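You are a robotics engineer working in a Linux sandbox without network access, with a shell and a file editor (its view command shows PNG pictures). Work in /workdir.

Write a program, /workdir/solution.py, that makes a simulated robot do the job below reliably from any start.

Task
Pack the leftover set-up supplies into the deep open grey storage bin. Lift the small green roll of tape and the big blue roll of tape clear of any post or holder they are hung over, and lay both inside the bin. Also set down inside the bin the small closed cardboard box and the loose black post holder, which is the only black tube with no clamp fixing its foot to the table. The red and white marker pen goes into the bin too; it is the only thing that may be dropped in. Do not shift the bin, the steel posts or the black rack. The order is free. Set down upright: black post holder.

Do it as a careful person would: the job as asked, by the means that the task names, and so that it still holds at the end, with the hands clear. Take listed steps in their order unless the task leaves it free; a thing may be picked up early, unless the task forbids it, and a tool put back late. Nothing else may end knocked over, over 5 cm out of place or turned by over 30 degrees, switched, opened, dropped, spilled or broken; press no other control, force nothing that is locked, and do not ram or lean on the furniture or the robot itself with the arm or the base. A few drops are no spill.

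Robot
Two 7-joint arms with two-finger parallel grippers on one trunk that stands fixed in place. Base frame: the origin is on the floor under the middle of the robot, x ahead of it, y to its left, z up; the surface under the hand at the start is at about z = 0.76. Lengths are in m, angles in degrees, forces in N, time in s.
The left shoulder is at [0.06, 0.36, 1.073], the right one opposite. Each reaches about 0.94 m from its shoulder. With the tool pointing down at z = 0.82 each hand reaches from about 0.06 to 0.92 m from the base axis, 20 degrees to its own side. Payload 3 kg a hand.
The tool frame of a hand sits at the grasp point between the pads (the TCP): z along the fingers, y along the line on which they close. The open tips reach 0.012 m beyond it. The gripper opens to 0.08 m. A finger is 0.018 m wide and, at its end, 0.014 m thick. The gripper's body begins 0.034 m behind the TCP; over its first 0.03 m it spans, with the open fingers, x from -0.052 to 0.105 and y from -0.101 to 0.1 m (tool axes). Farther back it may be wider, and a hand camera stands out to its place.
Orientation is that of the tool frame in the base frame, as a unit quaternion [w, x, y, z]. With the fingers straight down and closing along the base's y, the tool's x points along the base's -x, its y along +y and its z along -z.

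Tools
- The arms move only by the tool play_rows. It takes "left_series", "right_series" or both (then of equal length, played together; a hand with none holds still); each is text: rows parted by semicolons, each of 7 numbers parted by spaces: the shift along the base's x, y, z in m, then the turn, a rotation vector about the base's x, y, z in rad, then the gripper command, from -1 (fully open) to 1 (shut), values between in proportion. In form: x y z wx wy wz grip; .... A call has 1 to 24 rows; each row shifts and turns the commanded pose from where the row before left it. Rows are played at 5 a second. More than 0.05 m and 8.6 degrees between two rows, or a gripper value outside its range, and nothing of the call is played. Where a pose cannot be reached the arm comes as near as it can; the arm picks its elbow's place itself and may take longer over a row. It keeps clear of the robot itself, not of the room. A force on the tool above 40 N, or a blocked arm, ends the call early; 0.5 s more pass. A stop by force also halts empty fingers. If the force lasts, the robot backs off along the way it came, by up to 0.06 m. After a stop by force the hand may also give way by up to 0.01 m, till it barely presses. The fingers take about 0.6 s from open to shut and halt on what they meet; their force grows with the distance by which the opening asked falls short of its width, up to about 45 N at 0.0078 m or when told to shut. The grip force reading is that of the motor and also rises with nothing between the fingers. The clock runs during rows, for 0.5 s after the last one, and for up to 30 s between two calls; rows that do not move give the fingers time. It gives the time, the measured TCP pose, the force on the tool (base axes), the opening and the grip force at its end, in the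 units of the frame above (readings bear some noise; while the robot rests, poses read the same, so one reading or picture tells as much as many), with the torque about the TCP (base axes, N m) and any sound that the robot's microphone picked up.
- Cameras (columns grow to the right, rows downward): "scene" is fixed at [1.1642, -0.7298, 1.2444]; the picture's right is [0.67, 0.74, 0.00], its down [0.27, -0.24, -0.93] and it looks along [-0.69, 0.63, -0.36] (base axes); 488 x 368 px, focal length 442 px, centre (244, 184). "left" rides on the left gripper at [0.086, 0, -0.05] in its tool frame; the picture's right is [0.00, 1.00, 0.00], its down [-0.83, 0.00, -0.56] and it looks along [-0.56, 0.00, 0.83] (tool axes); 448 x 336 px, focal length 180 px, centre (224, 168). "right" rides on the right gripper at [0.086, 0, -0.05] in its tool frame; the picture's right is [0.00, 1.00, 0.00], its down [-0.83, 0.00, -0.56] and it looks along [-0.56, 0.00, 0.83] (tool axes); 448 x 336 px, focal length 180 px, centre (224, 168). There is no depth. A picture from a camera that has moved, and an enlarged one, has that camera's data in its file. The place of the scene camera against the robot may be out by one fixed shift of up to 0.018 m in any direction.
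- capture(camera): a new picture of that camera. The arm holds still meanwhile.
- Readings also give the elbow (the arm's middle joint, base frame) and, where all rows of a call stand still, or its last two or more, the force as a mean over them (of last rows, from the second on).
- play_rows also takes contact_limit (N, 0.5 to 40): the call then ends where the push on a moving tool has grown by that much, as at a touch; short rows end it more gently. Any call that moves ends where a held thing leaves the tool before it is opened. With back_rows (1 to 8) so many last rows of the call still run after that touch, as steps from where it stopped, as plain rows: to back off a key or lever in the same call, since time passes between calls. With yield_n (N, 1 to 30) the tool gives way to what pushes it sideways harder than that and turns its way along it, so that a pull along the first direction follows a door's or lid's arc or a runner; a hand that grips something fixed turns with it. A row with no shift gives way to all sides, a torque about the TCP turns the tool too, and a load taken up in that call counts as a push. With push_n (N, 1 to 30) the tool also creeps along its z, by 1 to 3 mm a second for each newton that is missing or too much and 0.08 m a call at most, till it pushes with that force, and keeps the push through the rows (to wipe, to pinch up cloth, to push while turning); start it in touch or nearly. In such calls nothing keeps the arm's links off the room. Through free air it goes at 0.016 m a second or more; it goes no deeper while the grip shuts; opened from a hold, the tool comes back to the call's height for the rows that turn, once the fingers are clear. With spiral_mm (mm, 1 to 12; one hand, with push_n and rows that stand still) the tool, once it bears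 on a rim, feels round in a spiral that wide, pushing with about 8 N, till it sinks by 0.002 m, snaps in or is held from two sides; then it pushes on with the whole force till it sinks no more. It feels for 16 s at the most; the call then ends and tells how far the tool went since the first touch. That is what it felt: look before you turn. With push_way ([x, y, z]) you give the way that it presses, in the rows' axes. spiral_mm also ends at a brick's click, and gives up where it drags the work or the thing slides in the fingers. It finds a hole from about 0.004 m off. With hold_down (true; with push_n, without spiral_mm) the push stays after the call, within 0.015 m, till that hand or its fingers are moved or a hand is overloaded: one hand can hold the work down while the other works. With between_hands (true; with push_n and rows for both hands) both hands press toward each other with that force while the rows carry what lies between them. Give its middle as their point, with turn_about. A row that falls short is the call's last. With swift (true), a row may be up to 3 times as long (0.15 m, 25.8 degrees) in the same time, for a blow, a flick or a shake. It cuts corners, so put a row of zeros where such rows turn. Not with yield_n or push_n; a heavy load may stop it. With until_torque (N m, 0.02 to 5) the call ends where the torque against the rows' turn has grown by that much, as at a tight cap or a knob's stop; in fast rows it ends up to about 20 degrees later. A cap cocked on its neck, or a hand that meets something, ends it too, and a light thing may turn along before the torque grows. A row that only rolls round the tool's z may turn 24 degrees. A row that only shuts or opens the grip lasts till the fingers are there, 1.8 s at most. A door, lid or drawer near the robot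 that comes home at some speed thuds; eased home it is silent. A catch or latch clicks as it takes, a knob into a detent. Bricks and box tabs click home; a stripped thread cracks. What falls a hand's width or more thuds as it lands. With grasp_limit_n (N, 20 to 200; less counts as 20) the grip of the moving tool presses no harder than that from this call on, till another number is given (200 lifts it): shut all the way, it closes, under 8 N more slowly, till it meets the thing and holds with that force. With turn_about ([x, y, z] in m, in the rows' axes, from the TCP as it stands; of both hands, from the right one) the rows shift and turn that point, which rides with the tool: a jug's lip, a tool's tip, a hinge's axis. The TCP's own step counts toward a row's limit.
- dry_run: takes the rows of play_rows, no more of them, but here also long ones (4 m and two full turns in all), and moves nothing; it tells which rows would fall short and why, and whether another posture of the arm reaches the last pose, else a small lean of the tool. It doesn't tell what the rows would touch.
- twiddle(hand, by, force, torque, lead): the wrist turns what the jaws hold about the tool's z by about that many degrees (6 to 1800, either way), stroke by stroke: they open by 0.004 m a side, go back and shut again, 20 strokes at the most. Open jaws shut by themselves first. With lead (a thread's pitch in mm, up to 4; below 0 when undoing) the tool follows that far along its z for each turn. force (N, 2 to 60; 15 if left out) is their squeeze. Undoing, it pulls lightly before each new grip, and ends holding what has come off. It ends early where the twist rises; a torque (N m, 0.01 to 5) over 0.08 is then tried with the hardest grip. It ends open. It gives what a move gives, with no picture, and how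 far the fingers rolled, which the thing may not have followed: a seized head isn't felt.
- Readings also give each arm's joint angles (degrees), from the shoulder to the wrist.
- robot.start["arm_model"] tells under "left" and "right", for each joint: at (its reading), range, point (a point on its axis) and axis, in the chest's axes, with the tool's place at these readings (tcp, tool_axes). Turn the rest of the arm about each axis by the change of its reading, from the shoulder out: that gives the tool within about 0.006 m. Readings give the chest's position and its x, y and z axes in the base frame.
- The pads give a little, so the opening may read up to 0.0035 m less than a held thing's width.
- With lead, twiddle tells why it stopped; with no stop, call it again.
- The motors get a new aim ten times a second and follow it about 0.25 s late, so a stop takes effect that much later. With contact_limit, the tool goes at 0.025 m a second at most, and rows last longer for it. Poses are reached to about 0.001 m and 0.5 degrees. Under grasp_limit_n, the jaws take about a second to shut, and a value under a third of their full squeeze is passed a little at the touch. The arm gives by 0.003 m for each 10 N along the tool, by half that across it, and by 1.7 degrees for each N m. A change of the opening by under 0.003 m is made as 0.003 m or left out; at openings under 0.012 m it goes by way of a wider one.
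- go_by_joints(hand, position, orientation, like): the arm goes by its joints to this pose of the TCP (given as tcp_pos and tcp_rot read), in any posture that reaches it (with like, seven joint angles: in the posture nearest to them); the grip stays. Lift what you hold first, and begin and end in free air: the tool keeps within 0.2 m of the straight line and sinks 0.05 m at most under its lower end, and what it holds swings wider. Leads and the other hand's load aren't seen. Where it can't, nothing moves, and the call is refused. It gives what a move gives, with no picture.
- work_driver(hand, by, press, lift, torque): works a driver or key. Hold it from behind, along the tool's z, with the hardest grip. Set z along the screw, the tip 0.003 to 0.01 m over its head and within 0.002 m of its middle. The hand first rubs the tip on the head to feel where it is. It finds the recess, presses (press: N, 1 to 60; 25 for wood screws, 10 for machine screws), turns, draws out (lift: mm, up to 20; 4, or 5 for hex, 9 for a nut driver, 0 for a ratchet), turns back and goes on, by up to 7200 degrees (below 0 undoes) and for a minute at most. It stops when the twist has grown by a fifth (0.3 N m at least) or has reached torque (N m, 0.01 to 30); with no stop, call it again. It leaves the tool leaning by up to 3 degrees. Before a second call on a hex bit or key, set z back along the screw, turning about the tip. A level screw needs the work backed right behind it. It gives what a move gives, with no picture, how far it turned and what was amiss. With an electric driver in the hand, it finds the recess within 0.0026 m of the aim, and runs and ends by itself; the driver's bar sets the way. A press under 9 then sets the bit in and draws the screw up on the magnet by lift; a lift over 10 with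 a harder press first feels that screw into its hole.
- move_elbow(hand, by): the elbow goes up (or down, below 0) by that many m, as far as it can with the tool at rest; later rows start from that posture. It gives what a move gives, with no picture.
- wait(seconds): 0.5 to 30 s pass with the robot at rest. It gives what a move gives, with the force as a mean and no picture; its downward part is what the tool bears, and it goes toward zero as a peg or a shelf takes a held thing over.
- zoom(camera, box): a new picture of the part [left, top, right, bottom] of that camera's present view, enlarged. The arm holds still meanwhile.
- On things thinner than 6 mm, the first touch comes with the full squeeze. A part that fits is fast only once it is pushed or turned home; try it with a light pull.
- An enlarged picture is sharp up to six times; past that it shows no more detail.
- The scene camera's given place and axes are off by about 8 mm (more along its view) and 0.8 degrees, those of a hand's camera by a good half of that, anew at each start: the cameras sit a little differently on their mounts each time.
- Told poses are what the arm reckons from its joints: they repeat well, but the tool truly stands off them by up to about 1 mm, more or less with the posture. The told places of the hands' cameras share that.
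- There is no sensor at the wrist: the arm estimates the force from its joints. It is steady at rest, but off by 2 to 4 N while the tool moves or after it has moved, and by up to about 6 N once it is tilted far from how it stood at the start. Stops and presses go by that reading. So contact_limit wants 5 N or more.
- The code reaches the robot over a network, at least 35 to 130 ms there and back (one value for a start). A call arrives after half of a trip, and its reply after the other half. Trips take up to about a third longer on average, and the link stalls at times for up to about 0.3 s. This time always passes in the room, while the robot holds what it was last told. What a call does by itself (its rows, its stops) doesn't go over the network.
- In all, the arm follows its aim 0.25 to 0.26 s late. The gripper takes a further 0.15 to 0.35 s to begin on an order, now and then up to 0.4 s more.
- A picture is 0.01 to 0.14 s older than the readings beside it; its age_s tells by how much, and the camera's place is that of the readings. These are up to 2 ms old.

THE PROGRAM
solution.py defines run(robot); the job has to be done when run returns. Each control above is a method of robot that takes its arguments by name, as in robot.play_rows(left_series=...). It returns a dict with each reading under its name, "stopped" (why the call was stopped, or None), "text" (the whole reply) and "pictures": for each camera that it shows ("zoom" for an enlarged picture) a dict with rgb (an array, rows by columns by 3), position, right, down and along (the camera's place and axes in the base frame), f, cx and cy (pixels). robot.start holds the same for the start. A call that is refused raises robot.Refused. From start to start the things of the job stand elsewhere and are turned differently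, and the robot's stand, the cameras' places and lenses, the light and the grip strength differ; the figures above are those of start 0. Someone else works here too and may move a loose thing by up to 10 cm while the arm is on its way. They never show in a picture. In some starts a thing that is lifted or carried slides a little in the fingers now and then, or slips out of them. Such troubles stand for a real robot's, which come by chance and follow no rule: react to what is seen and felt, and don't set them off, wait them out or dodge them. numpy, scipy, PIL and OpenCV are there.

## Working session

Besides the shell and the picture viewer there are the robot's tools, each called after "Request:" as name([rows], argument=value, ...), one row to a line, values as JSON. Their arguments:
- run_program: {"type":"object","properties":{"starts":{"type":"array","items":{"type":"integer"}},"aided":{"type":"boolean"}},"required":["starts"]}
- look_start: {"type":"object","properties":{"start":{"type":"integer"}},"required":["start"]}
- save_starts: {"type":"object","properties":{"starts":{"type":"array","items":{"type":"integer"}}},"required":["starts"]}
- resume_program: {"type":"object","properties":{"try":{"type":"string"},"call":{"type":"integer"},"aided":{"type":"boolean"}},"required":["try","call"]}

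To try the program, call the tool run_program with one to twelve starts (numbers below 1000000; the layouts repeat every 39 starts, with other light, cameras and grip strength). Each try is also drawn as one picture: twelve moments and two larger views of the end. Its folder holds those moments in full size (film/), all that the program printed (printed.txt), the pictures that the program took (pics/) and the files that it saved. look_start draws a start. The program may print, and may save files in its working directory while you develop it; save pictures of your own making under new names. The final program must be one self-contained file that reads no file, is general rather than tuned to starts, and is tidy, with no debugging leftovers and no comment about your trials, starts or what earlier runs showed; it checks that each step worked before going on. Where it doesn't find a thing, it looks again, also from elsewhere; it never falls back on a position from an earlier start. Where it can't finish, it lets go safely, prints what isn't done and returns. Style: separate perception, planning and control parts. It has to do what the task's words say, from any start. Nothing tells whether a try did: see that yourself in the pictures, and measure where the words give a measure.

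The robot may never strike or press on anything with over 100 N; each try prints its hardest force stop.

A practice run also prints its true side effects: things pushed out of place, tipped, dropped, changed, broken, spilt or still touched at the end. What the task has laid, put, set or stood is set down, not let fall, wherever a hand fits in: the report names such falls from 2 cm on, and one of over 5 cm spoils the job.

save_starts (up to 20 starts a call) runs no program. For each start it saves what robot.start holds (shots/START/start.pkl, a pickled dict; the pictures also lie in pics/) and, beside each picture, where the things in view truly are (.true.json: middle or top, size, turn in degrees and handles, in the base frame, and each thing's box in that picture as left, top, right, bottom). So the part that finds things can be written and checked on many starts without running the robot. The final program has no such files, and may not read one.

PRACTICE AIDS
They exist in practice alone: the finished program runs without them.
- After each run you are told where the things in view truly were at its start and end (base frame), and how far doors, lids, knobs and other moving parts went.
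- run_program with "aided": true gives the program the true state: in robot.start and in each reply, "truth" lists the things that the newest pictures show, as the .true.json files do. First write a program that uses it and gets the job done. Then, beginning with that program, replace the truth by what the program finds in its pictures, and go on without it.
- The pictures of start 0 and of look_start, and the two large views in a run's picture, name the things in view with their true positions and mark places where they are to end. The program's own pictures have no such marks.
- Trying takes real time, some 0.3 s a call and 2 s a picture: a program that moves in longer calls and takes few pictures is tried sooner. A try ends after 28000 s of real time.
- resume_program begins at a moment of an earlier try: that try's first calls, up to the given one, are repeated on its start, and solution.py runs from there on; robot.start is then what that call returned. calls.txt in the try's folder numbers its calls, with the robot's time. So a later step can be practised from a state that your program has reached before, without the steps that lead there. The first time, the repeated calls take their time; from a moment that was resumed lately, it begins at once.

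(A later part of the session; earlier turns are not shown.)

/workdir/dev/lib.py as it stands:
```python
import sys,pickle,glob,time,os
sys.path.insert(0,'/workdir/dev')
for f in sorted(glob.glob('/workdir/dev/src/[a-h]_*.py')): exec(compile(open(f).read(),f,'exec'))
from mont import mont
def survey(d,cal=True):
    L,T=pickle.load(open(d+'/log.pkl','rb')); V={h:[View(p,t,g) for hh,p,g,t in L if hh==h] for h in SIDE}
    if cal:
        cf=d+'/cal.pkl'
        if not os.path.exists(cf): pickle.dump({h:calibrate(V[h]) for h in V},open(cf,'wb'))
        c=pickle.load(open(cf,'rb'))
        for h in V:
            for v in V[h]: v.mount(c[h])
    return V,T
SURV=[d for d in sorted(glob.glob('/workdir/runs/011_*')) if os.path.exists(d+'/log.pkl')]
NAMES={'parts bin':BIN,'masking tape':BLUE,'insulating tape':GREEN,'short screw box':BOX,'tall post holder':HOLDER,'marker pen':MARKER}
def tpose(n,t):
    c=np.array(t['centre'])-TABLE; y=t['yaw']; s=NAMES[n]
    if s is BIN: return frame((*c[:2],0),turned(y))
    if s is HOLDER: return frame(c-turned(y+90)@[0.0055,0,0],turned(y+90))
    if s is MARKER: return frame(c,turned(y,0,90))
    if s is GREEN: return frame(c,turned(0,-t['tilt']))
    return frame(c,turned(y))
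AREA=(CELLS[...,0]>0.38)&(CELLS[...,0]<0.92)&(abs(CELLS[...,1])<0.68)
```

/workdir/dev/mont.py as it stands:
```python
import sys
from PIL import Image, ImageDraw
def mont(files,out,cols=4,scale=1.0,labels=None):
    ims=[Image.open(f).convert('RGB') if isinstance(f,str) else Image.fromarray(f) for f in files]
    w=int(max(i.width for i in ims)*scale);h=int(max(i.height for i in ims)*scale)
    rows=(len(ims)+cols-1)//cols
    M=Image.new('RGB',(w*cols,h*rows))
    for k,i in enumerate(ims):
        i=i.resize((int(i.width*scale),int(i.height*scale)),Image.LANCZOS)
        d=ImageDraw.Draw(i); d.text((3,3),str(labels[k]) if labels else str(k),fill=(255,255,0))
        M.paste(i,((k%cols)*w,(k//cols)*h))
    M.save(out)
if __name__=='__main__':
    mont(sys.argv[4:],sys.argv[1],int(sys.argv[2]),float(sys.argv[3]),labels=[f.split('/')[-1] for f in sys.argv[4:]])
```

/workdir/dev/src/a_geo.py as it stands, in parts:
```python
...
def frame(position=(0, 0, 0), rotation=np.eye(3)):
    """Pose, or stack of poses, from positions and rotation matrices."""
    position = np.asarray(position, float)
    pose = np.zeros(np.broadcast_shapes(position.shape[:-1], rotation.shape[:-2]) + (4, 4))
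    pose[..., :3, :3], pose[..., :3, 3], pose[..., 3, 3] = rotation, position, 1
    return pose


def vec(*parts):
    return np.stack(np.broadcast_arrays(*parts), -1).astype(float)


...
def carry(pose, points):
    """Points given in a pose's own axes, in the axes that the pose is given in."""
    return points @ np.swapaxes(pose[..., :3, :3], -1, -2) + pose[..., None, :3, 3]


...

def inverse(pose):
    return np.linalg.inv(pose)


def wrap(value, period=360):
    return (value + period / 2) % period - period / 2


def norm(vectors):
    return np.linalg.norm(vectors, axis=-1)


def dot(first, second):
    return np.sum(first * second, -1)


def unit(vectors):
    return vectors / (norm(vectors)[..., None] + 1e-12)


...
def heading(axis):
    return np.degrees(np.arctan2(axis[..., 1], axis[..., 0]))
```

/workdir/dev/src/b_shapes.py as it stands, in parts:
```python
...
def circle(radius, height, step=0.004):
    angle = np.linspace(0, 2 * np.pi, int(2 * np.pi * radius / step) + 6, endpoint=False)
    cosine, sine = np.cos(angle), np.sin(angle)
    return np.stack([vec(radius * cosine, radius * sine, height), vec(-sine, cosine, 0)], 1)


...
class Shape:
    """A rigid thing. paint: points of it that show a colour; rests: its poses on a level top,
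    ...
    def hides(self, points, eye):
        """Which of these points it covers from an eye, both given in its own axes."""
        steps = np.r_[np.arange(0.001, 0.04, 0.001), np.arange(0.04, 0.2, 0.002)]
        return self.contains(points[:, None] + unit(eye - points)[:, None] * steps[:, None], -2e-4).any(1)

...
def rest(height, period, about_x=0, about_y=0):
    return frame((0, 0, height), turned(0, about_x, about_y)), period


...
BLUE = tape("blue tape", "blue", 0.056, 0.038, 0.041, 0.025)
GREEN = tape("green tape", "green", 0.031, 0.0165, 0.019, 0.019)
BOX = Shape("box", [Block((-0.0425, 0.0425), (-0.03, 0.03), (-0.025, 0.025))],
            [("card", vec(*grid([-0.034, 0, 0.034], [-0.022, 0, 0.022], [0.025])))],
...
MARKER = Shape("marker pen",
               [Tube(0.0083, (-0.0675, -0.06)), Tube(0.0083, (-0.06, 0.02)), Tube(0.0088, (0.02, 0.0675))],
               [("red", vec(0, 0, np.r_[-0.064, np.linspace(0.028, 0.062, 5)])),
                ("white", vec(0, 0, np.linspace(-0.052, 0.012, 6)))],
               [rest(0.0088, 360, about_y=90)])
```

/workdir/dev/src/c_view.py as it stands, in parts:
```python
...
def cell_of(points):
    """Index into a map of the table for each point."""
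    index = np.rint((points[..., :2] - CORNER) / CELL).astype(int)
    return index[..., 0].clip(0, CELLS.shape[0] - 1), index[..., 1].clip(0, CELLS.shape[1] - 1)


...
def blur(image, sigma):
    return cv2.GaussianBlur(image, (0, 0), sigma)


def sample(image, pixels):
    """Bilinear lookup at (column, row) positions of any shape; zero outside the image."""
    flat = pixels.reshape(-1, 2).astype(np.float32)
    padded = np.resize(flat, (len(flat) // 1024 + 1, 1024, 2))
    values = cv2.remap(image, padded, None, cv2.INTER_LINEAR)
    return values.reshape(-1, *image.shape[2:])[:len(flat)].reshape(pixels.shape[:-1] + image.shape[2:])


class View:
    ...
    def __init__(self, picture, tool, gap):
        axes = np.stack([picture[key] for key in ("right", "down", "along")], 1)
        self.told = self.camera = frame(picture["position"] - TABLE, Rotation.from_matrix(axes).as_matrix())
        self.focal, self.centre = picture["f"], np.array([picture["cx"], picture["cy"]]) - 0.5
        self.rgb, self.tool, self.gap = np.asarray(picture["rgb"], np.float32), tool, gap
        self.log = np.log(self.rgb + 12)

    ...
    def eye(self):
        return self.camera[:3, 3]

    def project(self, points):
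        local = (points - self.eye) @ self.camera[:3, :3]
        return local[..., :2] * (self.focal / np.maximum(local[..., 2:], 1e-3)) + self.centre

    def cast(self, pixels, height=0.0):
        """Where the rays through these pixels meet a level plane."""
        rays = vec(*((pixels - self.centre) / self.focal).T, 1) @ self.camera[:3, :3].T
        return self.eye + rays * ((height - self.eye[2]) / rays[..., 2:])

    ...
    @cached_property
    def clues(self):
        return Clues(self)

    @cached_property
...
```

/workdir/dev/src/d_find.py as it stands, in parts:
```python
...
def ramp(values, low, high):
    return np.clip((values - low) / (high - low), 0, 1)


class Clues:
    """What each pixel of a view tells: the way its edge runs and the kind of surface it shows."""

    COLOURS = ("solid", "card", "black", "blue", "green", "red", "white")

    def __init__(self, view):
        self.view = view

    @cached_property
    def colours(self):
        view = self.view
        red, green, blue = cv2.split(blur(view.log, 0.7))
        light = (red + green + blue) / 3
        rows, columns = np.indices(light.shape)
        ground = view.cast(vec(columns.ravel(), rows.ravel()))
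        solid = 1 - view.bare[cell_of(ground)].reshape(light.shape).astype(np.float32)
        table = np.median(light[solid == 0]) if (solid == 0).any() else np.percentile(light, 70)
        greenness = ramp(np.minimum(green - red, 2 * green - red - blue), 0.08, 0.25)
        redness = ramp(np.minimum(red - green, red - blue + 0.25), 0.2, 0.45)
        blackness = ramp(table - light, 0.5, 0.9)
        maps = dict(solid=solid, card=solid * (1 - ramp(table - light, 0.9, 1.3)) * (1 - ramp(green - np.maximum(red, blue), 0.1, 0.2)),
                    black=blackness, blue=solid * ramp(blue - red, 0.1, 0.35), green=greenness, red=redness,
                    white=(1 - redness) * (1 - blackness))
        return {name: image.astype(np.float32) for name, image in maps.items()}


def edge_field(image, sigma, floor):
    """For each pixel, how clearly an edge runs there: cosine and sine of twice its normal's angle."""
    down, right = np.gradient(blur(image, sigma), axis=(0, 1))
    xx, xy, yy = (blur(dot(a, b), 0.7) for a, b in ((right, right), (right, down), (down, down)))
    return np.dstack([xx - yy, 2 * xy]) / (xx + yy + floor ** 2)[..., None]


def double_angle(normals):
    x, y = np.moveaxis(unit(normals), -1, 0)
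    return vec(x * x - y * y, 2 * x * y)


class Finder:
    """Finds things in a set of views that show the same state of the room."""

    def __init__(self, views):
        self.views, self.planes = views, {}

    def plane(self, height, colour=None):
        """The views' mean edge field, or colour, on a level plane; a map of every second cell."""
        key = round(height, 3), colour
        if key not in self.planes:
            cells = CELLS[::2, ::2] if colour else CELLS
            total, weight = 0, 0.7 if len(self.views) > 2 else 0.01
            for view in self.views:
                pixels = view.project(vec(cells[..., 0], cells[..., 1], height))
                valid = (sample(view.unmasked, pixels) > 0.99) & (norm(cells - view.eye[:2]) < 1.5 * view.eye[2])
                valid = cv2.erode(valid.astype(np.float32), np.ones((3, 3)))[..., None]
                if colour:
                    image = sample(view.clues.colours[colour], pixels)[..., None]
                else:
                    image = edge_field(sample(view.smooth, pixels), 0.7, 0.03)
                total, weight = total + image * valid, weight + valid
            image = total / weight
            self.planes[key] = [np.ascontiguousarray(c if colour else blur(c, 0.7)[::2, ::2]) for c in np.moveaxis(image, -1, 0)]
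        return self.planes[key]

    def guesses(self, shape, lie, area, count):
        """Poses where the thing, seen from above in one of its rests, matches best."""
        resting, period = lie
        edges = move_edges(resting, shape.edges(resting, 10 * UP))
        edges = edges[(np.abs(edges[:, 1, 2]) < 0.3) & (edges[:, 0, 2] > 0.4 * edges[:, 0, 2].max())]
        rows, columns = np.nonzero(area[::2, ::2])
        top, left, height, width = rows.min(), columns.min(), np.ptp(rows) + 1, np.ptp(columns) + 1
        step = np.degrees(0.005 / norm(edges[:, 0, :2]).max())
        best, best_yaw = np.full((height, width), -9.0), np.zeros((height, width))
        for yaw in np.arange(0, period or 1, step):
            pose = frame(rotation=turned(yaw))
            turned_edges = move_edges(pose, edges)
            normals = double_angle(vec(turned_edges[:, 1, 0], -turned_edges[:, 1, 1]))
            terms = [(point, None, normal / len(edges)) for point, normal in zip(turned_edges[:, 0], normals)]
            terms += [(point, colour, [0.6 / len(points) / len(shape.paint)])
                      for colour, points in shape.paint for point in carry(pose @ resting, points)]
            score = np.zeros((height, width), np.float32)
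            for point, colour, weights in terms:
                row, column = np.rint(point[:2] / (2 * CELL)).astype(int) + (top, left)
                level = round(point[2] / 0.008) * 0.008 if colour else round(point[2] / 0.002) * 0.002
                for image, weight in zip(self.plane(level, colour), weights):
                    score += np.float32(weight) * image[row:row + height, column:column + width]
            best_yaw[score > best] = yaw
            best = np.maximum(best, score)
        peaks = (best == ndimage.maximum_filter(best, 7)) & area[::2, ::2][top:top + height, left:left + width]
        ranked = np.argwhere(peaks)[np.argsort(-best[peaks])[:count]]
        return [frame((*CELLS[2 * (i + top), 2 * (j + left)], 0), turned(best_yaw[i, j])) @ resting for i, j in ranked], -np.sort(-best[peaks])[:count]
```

```bash
cd /workdir/dev; python - <<'E'
s=open('src/d_find.py').read()
a=s.index('class Clues:'); b=s.index('def edge_field')
s=s[:a]+'''def colour_maps(view):
    """For each kind of surface, how much each pixel looks like it."""
    red, green, blue = cv2.split(blur(view.log, 0.7))
    light = (red + green + blue) / 3
    rows, columns = np.indices(light.shape)
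    bare = view.bare[cell_of(view.cast(vec(columns.ravel(), rows.ravel())))].reshape(light.shape)
    shade = (np.median(light[bare]) if bare.any() else np.percentile(light, 70)) - light
    solid, black = 1.0 - bare, ramp(shade, 0.5, 0.9)
    reddish = ramp(np.minimum(red - green, red - blue + 0.25), 0.2, 0.45)
    maps = dict(solid=solid, black=black, red=reddish, white=(1 - reddish) * (1 - black),
                card=solid * (1 - ramp(shade, 0.9, 1.3)) * (1 - ramp(green - np.maximum(red, blue), 0.1, 0.2)),
                blue=solid * ramp(blue - red, 0.1, 0.35),
                green=ramp(np.minimum(green - red, 2 * green - red - blue), 0.08, 0.25))
    return {name: image.astype(np.float32) for name, image in maps.items()}


'''+s[b:]
s=s.replace("view.clues.colours","view.colours")
s=s.replace('''"""Finds things in a set of views that show the same state of the room."""

    def __init__(self, views):
        self.views, self.planes = views, {}
''','''"""Finds things in views that show one state of the room; covers are (shape, pose) that may hide them."""

    def __init__(self, views, covers=()):
        self.views, self.covers, self.planes = views, covers, {}
''')
s=s.replace(''' for i, j in ranked], -np.sort(-best[peaks])[:count]
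''',''' for i, j in ranked]

    def in_sight(self, view, points):
        seen = sample(view.unmasked, view.project(points)) > 0.99
        for shape, pose in self.covers:
            seen &= ~shape.hides(carry(inverse(pose), points), carry(inverse(pose), view.eye[None])[0])
        return seen

    def outlines(self, shape, pose):
        """Each view that shows the thing, with the edges that it shows and its pixels to the metre."""
        for view in self.views:
            edges = shape.edges(pose, view.eye)
            seen = self.in_sight(view, carry(pose, edges[:, 0]))
            if seen.sum() > 0.15 * len(edges) and norm(pose[:2, 3] - view.eye[:2]) < 1.5 * view.eye[2]:
                yield view, edges[seen], view.focal / norm(pose[:3, 3] - view.eye)

    def match(self, shape, pose, variants=None, slack=0.0006):
        """How well the pictures show the thing at a pose, or at each of many variants of it."""
        poses = pose if variants is None else variants
        total, count = np.zeros(poses.shape[:-2]), 20
        for view, edges, scale in self.outlines(shape, pose):
            sigma = max(0.6, slack * scale)
            pixels = view.project(carry(poses, edges[:, 0]))
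            along = view.project(carry(poses, edges[:, 0] + 0.001 * edges[:, 1])) - pixels
            fits = -dot(sample(view.edge_field(round(sigma, 1)), pixels), double_angle(along)).mean(-1)
            for colour, points in shape.paint:
                shown = self.in_sight(view, carry(pose, points))
                if shown.any():
                    fits += 0.6 / len(shape.paint) * sample(view.colours[colour], view.project(carry(poses, points[shown]))).mean(-1)
            total, count = total + fits * len(edges), count + len(edges)
        return total / count

    def fit(self, shape, pose, freedom, reach=0.005):
        """Move the model onto the edges in the pictures. Each row of freedom is a shift and
        a turn about the thing's origin that it may make, as large as is to be expected."""
        moved = np.zeros(len(freedom))
        for span in (reach, 0.6 * reach, 0.002, 0.001):
            parts = [self.crossings(*outline, pose, freedom, span) for outline in self.outlines(shape, pose)]
            if not parts:
                break
            offsets, strengths, slopes = map(np.vstack, zip(*parts))
            step = np.zeros(len(freedom))
            for width in np.repeat([0.5, 0.35, 0.25], 3):
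                weights = strengths * np.exp(-0.5 * ((offsets - (slopes @ step)[:, None]) / width) ** 2)
                target = dot(weights, offsets) / (weights.sum(1) + 1e-9)
                trust = slopes.T * weights.sum(1) / (weights.sum(1) + 0.3)
                step = np.linalg.solve(trust @ slopes + np.eye(len(step)), trust @ target - moved)
            moved += step
            pose = nudged(pose, step @ freedom)
        return pose

    @staticmethod
    def crossings(view, edges, scale, pose, freedom, span):
        """Picture edges across each model edge: their offsets and strengths, and how the model's
        edge moves with each freedom; offsets are in units of the span that was searched."""
        span = max(span * scale, 2.0)
        pixels = view.project(carry(pose, edges[:, 0]))
        along = unit(view.project(carry(pose, edges[:, 0] + 0.001 * edges[:, 1])) - pixels)
        across = along[:, ::-1] * (1, -1)
        offsets = np.linspace(-1, 1, 41)
        lines = pixels[:, None] + span * offsets[:, None] * across[:, None]
        image, half = blur(view.log, max(0.6, span / 12)), max(0.6, span / 12) * across[:, None]
        beside = lines + np.linspace(-0.002, 0.002, 5)[:, None, None, None] * scale * along[:, None]
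        contrast = norm((sample(image, beside + half) - sample(image, beside - half)).mean(0))
        peaks = (contrast == ndimage.maximum_filter1d(contrast, 7, axis=1)) & (np.abs(offsets) < 1)
        strengths = peaks * contrast ** 2 / (contrast ** 2 + 0.08 ** 2)
        slopes = dot(view.project(carry(nudged(pose, 0.01 * freedom), edges[:, 0])) - pixels, across).T
        return np.broadcast_to(offsets, strengths.shape), strengths, slopes / 0.01 / span

    def search(self, shape, area, rests):
        """The best pose within an area, and how well it matches."""
        guesses = [pose for lie in rests for pose in self.guesses(shape, lie, area, 3)]
        poses = [self.fit(shape, pose, ON_TOP) for pose in guesses]
        return max(((pose, float(self.match(shape, pose))) for pose in poses), key=lambda found: found[1])


ON_TOP = np.diag([0.01, 0.01, 0, 0, 0, 0.2])[[0, 1, 5]]
LOOSE = np.diag([0.01, 0.01, 0.005, 0.15, 0.15, 0.15])
''')
open('src/d_find.py','w').write(s)
s=open('src/c_view.py').read()
s=s.replace('''    def clues(self):
        return Clues(self)
''','''    def colours(self):
        return colour_maps(self)

    def edge_field(self, sigma):
        if sigma not in self.fields:
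            self.fields[sigma] = edge_field(self.log, sigma, 0.025 / sigma)
        return self.fields[sigma]
''').replace("self.log = np.log(self.rgb + 12)","self.log, self.fields = np.log(self.rgb + 12), {}")
open('src/c_view.py','w').write(s)
s=open('src/a_geo.py').read()
s=s.replace('''def inverse(pose):''','''def nudged(pose, twist):
    """A pose shifted by the first three numbers and turned about its origin by a rotation vector."""
    return frame(pose[:3, 3] + twist[..., :3], Rotation.from_rotvec(twist[..., 3:]).as_matrix() @ pose[:3, :3])


def inverse(pose):''')
open('src/a_geo.py','w').write(s)
s=open('src/b_shapes.py').read()
s=s.replace('''BOX = Shape(''','''GREEN.rests.append(rest(0.024, 360, about_x=20))
BOX = Shape(''')
open('src/b_shapes.py','w').write(s)
E
cat >> lib.py <<'E'
def perr(s,p,tp):
    d=(p-tp)[:3,3]*1000; ax=2 if s in(MARKER,GREEN,BLUE) else 0
    a=wrap(heading(p[:3,ax])-heading(tp[:3,ax]),180 if s is BOX else 360) if s not in(GREEN,BLUE) else np.degrees(np.arccos(min(1,abs(p[:3,2]@tp[:3,2]))))
    return np.r_[d,a]
def draw(v,items,sc=1.0,gam=0.7):
    im=cv2.resize((255*(v.rgb/255)**gam).astype(np.uint8),None,fx=sc,fy=sc,interpolation=cv2.INTER_CUBIC)
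    for k,(s,p) in enumerate(items):
        for u in v.project(carry(p,s.edges(p,v.eye)[:,0])):
            if abs(u).max()<3000: cv2.circle(im,tuple(np.int32((u+.5)*sc)),0 if sc<1.3 else 1,[(255,255,0),(255,0,255),(0,255,0),(255,0,0),(0,255,255),(255,128,0)][k%6],-1)
    return im
E
cat > t2.py <<'E'
from lib import *
E={n:[] for n in NAMES}
for d in SURV:
    V,T=survey(d); F=Finder(V['left']+V['right']); o=d[-2:]; t0=time.time()
    for n,s in NAMES.items():
        tp=tpose(n,T[n])
        P=[F.fit(s,p,ON_TOP) for p in F.guesses(s,s.rests[s is GREEN],AREA,3)]
        if s is GREEN: P=[F.fit(s,p,LOOSE) for p in P]
        S=np.array([F.match(s,p) for p in P]); k=np.argmax(S); e=perr(s,P[k],tp); E[n].append(np.r_[e,(F.fit(s,P[k],LOOSE)-tp)[2,3]*1000])
        o+=' |%s %.1f %.1f %+.1fd %.2f/%.2f'%(s.name[:3],e[0],e[1],e[3],S[k],np.delete(S,k).max())
    print(o,'%.0fs'%(time.time()-t0))
for n in E: print(n,np.mean(E[n],0).round(1),np.std(E[n],0).round(1))
E
python t2.py
```

```text
39 |bin 0.9 -0.6 +0.1d 1.42/0.90 |blu 0.7 -1.5 +0.0d 1.37/0.68 |gre 0.3 -1.5 +0.9d 1.04/0.75 |box 0.6 0.1 -0.4d 1.25/0.88 |pos 1.2 -0.7 -8.8d 1.07/0.69 |mar -0.6 -1.3 -0.5d 1.16/0.79 30s
40 |bin -1.9 2.4 -0.2d 1.32/0.96 |blu -1.1 -2.3 +0.0d 1.33/0.70 |gre -1.0 -2.0 +1.2d 1.14/0.80 |box -1.0 0.6 -0.1d 1.13/0.92 |pos -0.5 -1.6 -9.6d 1.03/0.49 |mar 0.1 -1.7 -0.8d 1.11/0.78 29s
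41 |bin -0.6 -0.1 +0.1d 1.42/0.74 |blu -1.0 -1.1 +0.0d 1.22/0.74 |gre -1.4 -0.9 +0.5d 1.19/0.80 |box -0.5 0.4 -0.3d 1.30/0.67 |pos -0.5 -0.6 -147.2d 0.92/0.67 |mar -2.5 -1.0 -0.4d 1.18/0.77 29s
42 |bin 0.0 0.7 -0.2d 1.42/0.92 |blu -1.3 0.2 +0.0d 1.37/0.70 |gre -1.6 0.5 +1.1d 1.15/0.82 |box -0.3 1.3 +0.9d 0.89/0.80 |pos -0.7 0.6 -9.5d 1.00/0.64 |mar -0.8 1.2 +0.1d 1.12/0.68 29s
43 |bin 1.2 -0.0 -0.2d 1.39/0.89 |blu 1.2 -0.8 +0.0d 1.30/0.76 |gre 1.2 -0.6 +0.2d 1.11/0.43 |box 0.9 -0.2 +1.0d 1.14/0.71 |pos 1.6 -0.4 +147.6d 1.00/0.80 |mar 1.2 -1.6 +0.1d 1.09/0.63 29s
44 |bin -0.1 2.0 -0.3d 1.36/0.78 |blu -0.1 -0.6 +0.0d 1.33/0.70 |gre -0.9 -0.8 +1.0d 1.09/0.82 |box 0.3 0.1 -0.7d 1.20/0.77 |pos 0.6 0.2 -8.0d 1.10/0.64 |mar 0.5 0.5 -0.4d 1.16/0.58 29s
55 |bin 0.1 -1.3 +0.3d 1.41/0.82 |blu -0.4 -1.3 +0.0d 1.36/0.74 |gre -1.0 -2.0 +2.0d 0.97/0.75 |box -0.2 -0.4 +0.5d 1.12/0.70 |pos -0.4 0.2 -8.1d 0.96/0.70 |mar 0.8 -3.3 -1.0d 1.13/0.67 29s
59 |bin 0.3 -0.9 -0.0d 1.43/0.99 |blu 0.2 -1.0 +0.0d 1.36/0.78 |gre -0.2 -0.8 +0.7d 1.16/0.81 |box 1.0 -1.7 +0.1d 1.33/0.68 |pos -0.5 -0.3 -9.0d 1.07/0.60 |mar -1.2 -1.3 +0.3d 1.19/0.81 29s
67 |bin -0.2 1.8 +0.3d 1.38/1.17 |blu 0.2 -0.8 +0.0d 1.36/0.70 |gre -0.1 -0.7 +1.0d 1.03/0.66 |box 0.8 -1.3 +0.2d 1.20/0.69 |pos 0.2 -0.2 -11.0d 1.00/0.69 |mar 1.3 0.2 -0.3d 1.16/0.72 30s
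72 |bin -0.4 0.7 -0.4d 1.44/0.86 |blu -0.5 -0.0 +0.0d 1.32/0.74 |gre -0.9 0.2 +0.5d 1.14/0.83 |box -0.4 -1.0 +0.5d 1.25/0.60 |pos -1.1 0.6 -43.9d 1.05/0.65 |mar -0.1 -0.9 +0.0d 1.20/0.67 29s
77 |bin 0.7 -0.5 +0.1d 1.41/0.89 |blu 0.6 -0.9 +0.0d 1.31/0.74 |gre 0.6 -0.5 +0.4d 1.19/0.76 |box 0.3 -1.1 +0.4d 1.26/0.68 |pos 0.1 -0.3 +150.2d 0.99/0.63 |mar 0.7 0.8 -0.2d 1.13/0.43 29s
parts bin [ 0.   0.4  0.  -0.  -0.3] [0.8 1.2 0.  0.2 0.6]
masking tape [-0.1 -0.9  0.5  0.   0.7] [0.8 0.6 0.  0.  0.3]
insulating tape [-0.5 -0.8  0.1  0.9  0.1] [0.8 0.8 0.3 0.5 0.3]
short screw box [ 0.1 -0.3 -0.   0.2 -0.9] [0.6 0.9 0.  0.5 0.9]
tall post holder [ 0.  -0.2 -0.   3.9 -0.2] [ 0.8  0.6  0.  78.8  0.6]
marker pen [-0.1 -0.8 -0.2 -0.3 -0.3] [1.1 1.3 0.  0.4 0.3]
```

```bash
cd /workdir/dev; ls -la . src; cat src/a_geo.py src/b_shapes.py
```

```text
.:
total 96
drwxr-xr-x 4 agent agent 4096 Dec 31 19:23 .
drwxr-xr-x 7 agent agent 4096 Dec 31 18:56 ..
-rw-r--r-- 1 agent agent 1995 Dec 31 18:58 arm0.py
-rw-r--r-- 1 agent agent 2366 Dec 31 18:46 base.py
-rw-r--r-- 1 agent agent 3125 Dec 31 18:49 cal0.py
-rw-r--r-- 1 agent agent 1462 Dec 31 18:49 cal1.py
-rw-r--r-- 1 agent agent  292 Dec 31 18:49 cal10.pkl
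-rw-r--r-- 1 agent agent  849 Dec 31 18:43 e1.py
-rw-r--r-- 1 agent agent 1683 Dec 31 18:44 e2.py
-rw-r--r-- 1 agent agent 1223 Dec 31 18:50 e3.py
-rw-r--r-- 1 agent agent 2460 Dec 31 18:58 e4.py
-rw-r--r-- 1 agent agent  724 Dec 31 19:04 e5.py
-rw-r--r-- 1 agent agent 1129 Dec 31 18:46 g1.py
-rw-r--r-- 1 agent agent 1453 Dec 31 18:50 g2.py
-rw-r--r-- 1 agent agent  881 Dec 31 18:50 g3.py
-rw-r--r-- 1 agent agent 2792 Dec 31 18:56 geo.py
-rw-r--r-- 1 agent agent 1876 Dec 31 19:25 lib.py
-rw-r--r-- 1 agent agent  755 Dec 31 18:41 mont.py
-rw-r--r-- 1 agent agent 1181 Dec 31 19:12 p1.py
drwxr-xr-x 2 agent agent 4096 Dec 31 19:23 src
-rw-r--r-- 1 agent agent  697 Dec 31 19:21 t1.py
-rw-r--r-- 1 agent agent  668 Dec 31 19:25 t2.py
-rw-r--r-- 1 agent agent  738 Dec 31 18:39 tab.py
drwxr-xr-x 2 agent agent 4096 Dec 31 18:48 v

src:
total 60
drwxr-xr-x 2 agent agent 4096 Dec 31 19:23 .
drwxr-xr-x 4 agent agent 4096 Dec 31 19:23 ..
-rw-r--r-- 1 agent agent 3018 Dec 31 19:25 a_geo.py
-rw-r--r-- 1 agent agent 7789 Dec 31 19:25 b_shapes.py
-rw-r--r-- 1 agent agent 8046 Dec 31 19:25 c_view.py
-rw-r--r-- 1 agent agent 9813 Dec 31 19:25 d_find.py
-rw-r--r-- 1 agent agent 4313 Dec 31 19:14 kin.py
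-rw-r--r-- 1 agent agent 2095 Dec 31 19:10 s_e6.py
-rw-r--r-- 1 agent agent  499 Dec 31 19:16 s_e7.py
-rw-r--r-- 1 agent agent 2544 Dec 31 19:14 s_survey.py
"""Packs two rolls of tape, a post holder, a box and a marker pen into a storage bin.

Parts: geometry and models, perception, planning, control.
Poses are 4x4 matrices in the base frame, with heights counted from the table top.
Lengths are in metres and angles in degrees.
"""
from dataclasses import dataclass, field
from functools import cached_property

import cv2
import numpy as np
from scipy import ndimage
from scipy.optimize import least_squares
from scipy.spatial.transform import Rotation

TABLE = np.array([0.0, 0.0, 0.76])
UP = np.array([0.0, 0.0, 1.0])
SIDE = {"left": 1, "right": -1}


# ======================================================================================
# Geometry
# ======================================================================================

def frame(position=(0, 0, 0), rotation=np.eye(3)):
    """Pose, or stack of poses, from positions and rotation matrices."""
    position = np.asarray(position, float)
    pose = np.zeros(np.broadcast_shapes(position.shape[:-1], rotation.shape[:-2]) + (4, 4))
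    pose[..., :3, :3], pose[..., :3, 3], pose[..., 3, 3] = rotation, position, 1
    return pose


def vec(*parts):
    return np.stack(np.broadcast_arrays(*parts), -1).astype(float)


def grid(*axes):
    """Every combination of the given values, one flat array for each axis."""
    return [a.ravel() for a in np.meshgrid(*axes, indexing="ij")]


def turned(yaw=0, about_x=0, about_y=0):
    return Rotation.from_euler("ZXY", vec(yaw, about_x, about_y), degrees=True).as_matrix()


def aim(yaw, tilt=0, roll=0):
    """Tool rotation: fingers down, tilt raising the camera, roll raising the +y finger."""
    return turned(yaw, roll, np.add(tilt, 180))


def angles_of(pose):
    """Yaw, tilt and roll of a tool pose, as aim() takes them."""
    yaw, roll, tilt = Rotation.from_matrix(pose[..., :3, :3]).as_euler("ZXY", degrees=True).T
    return vec(yaw, wrap(tilt - 180), roll)


def carry(pose, points):
    """Points given in a pose's own axes, in the axes that the pose is given in."""
    return points @ np.swapaxes(pose[..., :3, :3], -1, -2) + pose[..., None, :3, 3]


def shifted(pose, by):
    return frame(pose[..., :3, 3] + by, pose[..., :3, :3])


def nudged(pose, twist):
    """A pose shifted by the first three numbers and turned about its origin by a rotation vector."""
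    return frame(pose[:3, 3] + twist[..., :3], Rotation.from_rotvec(twist[..., 3:]).as_matrix() @ pose[:3, :3])


def inverse(pose):
    return np.linalg.inv(pose)


def wrap(value, period=360):
    return (value + period / 2) % period - period / 2


def norm(vectors):
    return np.linalg.norm(vectors, axis=-1)


def dot(first, second):
    return np.sum(first * second, -1)


def unit(vectors):
    return vectors / (norm(vectors)[..., None] + 1e-12)


def slant(axis):
    """Angle between an axis and the vertical."""
    return np.degrees(np.arccos(np.clip(np.abs(axis[..., 2]), 0, 1)))


def heading(axis):
    return np.degrees(np.arctan2(axis[..., 1], axis[..., 0]))


# ======================================================================================
# Models of the things
# ======================================================================================

def polyline(*corners, step=0.005):
    """Points along straight edges, each as position and direction."""
    corners = np.array(corners, float)
    pieces = []
    for first, last in zip(corners, corners[1:]):
        count = int(norm(last - first) / step) + 1
        points = first + (np.arange(count)[:, None] + 0.5) / count * (last - first)
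        pieces.append(np.stack([points, np.broadcast_to(unit(last - first), points.shape)], 1))
    return np.vstack(pieces)


def circle(radius, height, step=0.004):
    angle = np.linspace(0, 2 * np.pi, int(2 * np.pi * radius / step) + 6, endpoint=False)
    cosine, sine = np.cos(angle), np.sin(angle)
    return np.stack([vec(radius * cosine, radius * sine, height), vec(-sine, cosine, 0)], 1)


def move_edges(pose, edges):
    return np.stack([carry(pose, edges[:, 0]), edges[:, 1] @ pose[:3, :3].T], 1)


class Block:
    def __init__(self, x, y, z):
        self.low, self.high = np.array([x, y, z], float).T

    def contains(self, points, grow=0.0):
        return ((points >= self.low - grow) & (points <= self.high + grow)).all(-1)

    def corners(self):
        return vec(*grid(*zip(self.low, self.high)))

    def edges(self, eye):
        corners = self.corners()
        return np.vstack([polyline(corners[i], corners[i | bit]) for i in range(8) for bit in (1, 2, 4) if not i & bit])


class Tube:
    """A rod or tube along the z axis of its pose; rings are further circles on its ends."""

    def __init__(self, radius, ends, bore=0.0, rings=(), pose=np.eye(4)):
        self.radius, self.ends, self.bore, self.pose = radius, ends, bore, pose
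        self.radii = [r for r in (radius, bore, *rings) if r]

    def contains(self, points, grow=0.0):
        local = (points - self.pose[:3, 3]) @ self.pose[:3, :3]
        radial, along = norm(local[..., :2]), local[..., 2]
        solid = (radial <= self.radius + grow) & (along >= self.ends[0] - grow) & (along <= self.ends[1] + grow)
        return solid & (radial >= self.bore - grow) if self.bore else solid

    def corners(self):
        return carry(self.pose, np.vstack([circle(self.radius, end)[:, 0] for end in self.ends]))

    def edges(self, eye):
        eye = (eye - self.pose[:3, 3]) @ self.pose[:3, :3]
        edges = [circle(radius, end) for radius in self.radii for end in self.ends]
        if norm(eye[:2]) > self.radius:
            grazing = np.arctan2(eye[1], eye[0]) + np.array([-1, 1]) * np.arccos(self.radius / norm(eye[:2]))
            edges += [polyline(*vec(self.radius * np.cos(a), self.radius * np.sin(a), self.ends), step=0.004)
                      for a in grazing]
        return move_edges(self.pose, np.vstack(edges))


@dataclass(eq=False)
class Shape:
    """A rigid thing. paint: points of it that show a colour; rests: its poses on a level top,
    each with the yaw after which it looks the same; lines: its edges, if not those of its parts."""
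    name: str
    parts: list
    paint: list = field(default_factory=list)
    rests: list = field(default_factory=list)
    lines: np.ndarray = None

    def contains(self, points, grow=0.0):
        return np.any([part.contains(points, grow) for part in self.parts], 0)

    @cached_property
    def corners(self):
        return np.vstack([part.corners() for part in self.parts])

    @cached_property
    def skin(self):
        """Points about 2 mm apart all over the surface."""
        points = []
        for part in self.parts:
            low, high = part.corners().min(0), part.corners().max(0)
            box = vec(*grid(*[np.linspace(a, b, int((b - a) / 0.002) + 2) for a, b in zip(low, high)]))
            points += [box[part.contains(box, 3e-4) & ~part.contains(box, -0.0015)], part.corners()]
        return np.vstack(points)

    def hides(self, points, eye):
        """Which of these points it covers from an eye, both given in its own axes."""
        steps = np.r_[np.arange(0.001, 0.04, 0.001), np.arange(0.04, 0.2, 0.002)]
        return self.contains(points[:, None] + unit(eye - points)[:, None] * steps[:, None], -2e-4).any(1)

    def edges(self, pose, eye):
        """The edges that show from an eye, in the thing's own axes."""
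        eye = (eye - pose[:3, 3]) @ pose[:3, :3]
        edges = np.vstack([part.edges(eye) for part in self.parts]) if self.lines is None else self.lines
        edges = edges[np.abs(dot(edges[:, 1], unit(eye - edges[:, 0]))) < 0.95]
        return edges[~self.hides(edges[:, 0], eye)]


def rest(height, period, about_x=0, about_y=0):
    return frame((0, 0, height), turned(0, about_x, about_y)), period


def tape(name, colour, radius, bore, core, width):
    face = circle((radius + core) / 2, 0, step=0.012)[:, 0]
    return Shape(name, [Tube(radius, (-width / 2, width / 2), bore, [core])],
                 [(colour, face + UP * width / 2)], [rest(width / 2, 0)])


def bin_shape():
    """The origin is under the middle; x runs across it, and y from the low front wall to the back."""
    half, long, high, sill = 0.075, 0.1175, 0.125, 0.069
    parts = [Block((-0.069, 0.069), (-0.11, 0.11), (0, BIN_FLOOR)),
             Block((-half, half), (0.112, long), (0, high)), Block((-half, half), (-long, -0.112), (0, sill))]
    lines = [polyline((-half, -long, high), (-half, long, high), (half, long, high), (half, -long, high)),
             polyline((-0.072, -0.112, high), (-0.072, 0.11, high)), polyline((0.072, -0.112, high), (0.072, 0.11, high)),
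             polyline((-0.062, -long, sill), (0.062, -long, sill))]
    for x, y, z in ((0.069, 0.11, BIN_FLOOR), (0.072, 0.1135, 0)):
        lines.append(polyline((-x, -y, z), (-x, y, z), (x, y, z), (x, -y, z), (-x, -y, z), step=0.01))
    for side in (-1, 1):
        parts += [Block(sorted((side * 0.0712, side * half)), (-long, long), (0.04, high)),
                  Block(sorted((side * 0.0695, side * 0.0725)), (-0.113, 0.113), (0, 0.04)),
                  Block(sorted((side * 0.063, side * half)), (-long, -0.112), (sill, high))]
        lines += [polyline((side * 0.072, end * 0.1135, 0), (side * half, end * long, high), step=0.01) for end in (-1, 1)]
    floor = vec(*grid([-0.055, 0, 0.055], np.linspace(-0.095, 0.095, 5), BIN_FLOOR))
    return Shape("bin", parts, [("solid", floor)], [rest(0, 360)], np.vstack(lines))


BIN_FLOOR = 0.004
BIN = bin_shape()
BLUE = tape("blue tape", "blue", 0.056, 0.038, 0.041, 0.025)
GREEN = tape("green tape", "green", 0.031, 0.0165, 0.019, 0.019)
GREEN.rests.append(rest(0.024, 360, about_x=20))
BOX = Shape("box", [Block((-0.0425, 0.0425), (-0.03, 0.03), (-0.025, 0.025))],
            [("card", vec(*grid([-0.034, 0, 0.034], [-0.022, 0, 0.022], [0.025])))],
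            [rest(0.025, 180), rest(0.03, 180, about_x=90), rest(0.0425, 180, about_y=90)])
HOLDER = Shape("post holder",
               [Tube(0.0122, (-0.03, 0.035), 0.0063), Tube(0.016, (-0.035, -0.03)),
                Tube(0.008, (0.017, 0.027), pose=frame((0, 0, 0.023), turned(about_y=90)))],
               [("black", np.vstack([circle(0.007, z, 0.02)[::2, 0] for z in (0, 0.017, 0.035)] + [vec([0.02, 0.023], 0, 0.023)]))],
               [rest(0.035, 360), (frame((0, 0, 0.0142), turned(0, 0, 93) @ turned(100)), 360),
                (frame((0, 0, 0.0142), turned(0, 0, 93) @ turned(-100)), 360)])
MARKER = Shape("marker pen",
               [Tube(0.0083, (-0.0675, -0.06)), Tube(0.0083, (-0.06, 0.02)), Tube(0.0088, (0.02, 0.0675))],
               [("red", vec(0, 0, np.r_[-0.064, np.linspace(0.028, 0.062, 5)])),
                ("white", vec(0, 0, np.linspace(-0.052, 0.012, 6)))],
               [rest(0.0088, 360, about_y=90)])
```

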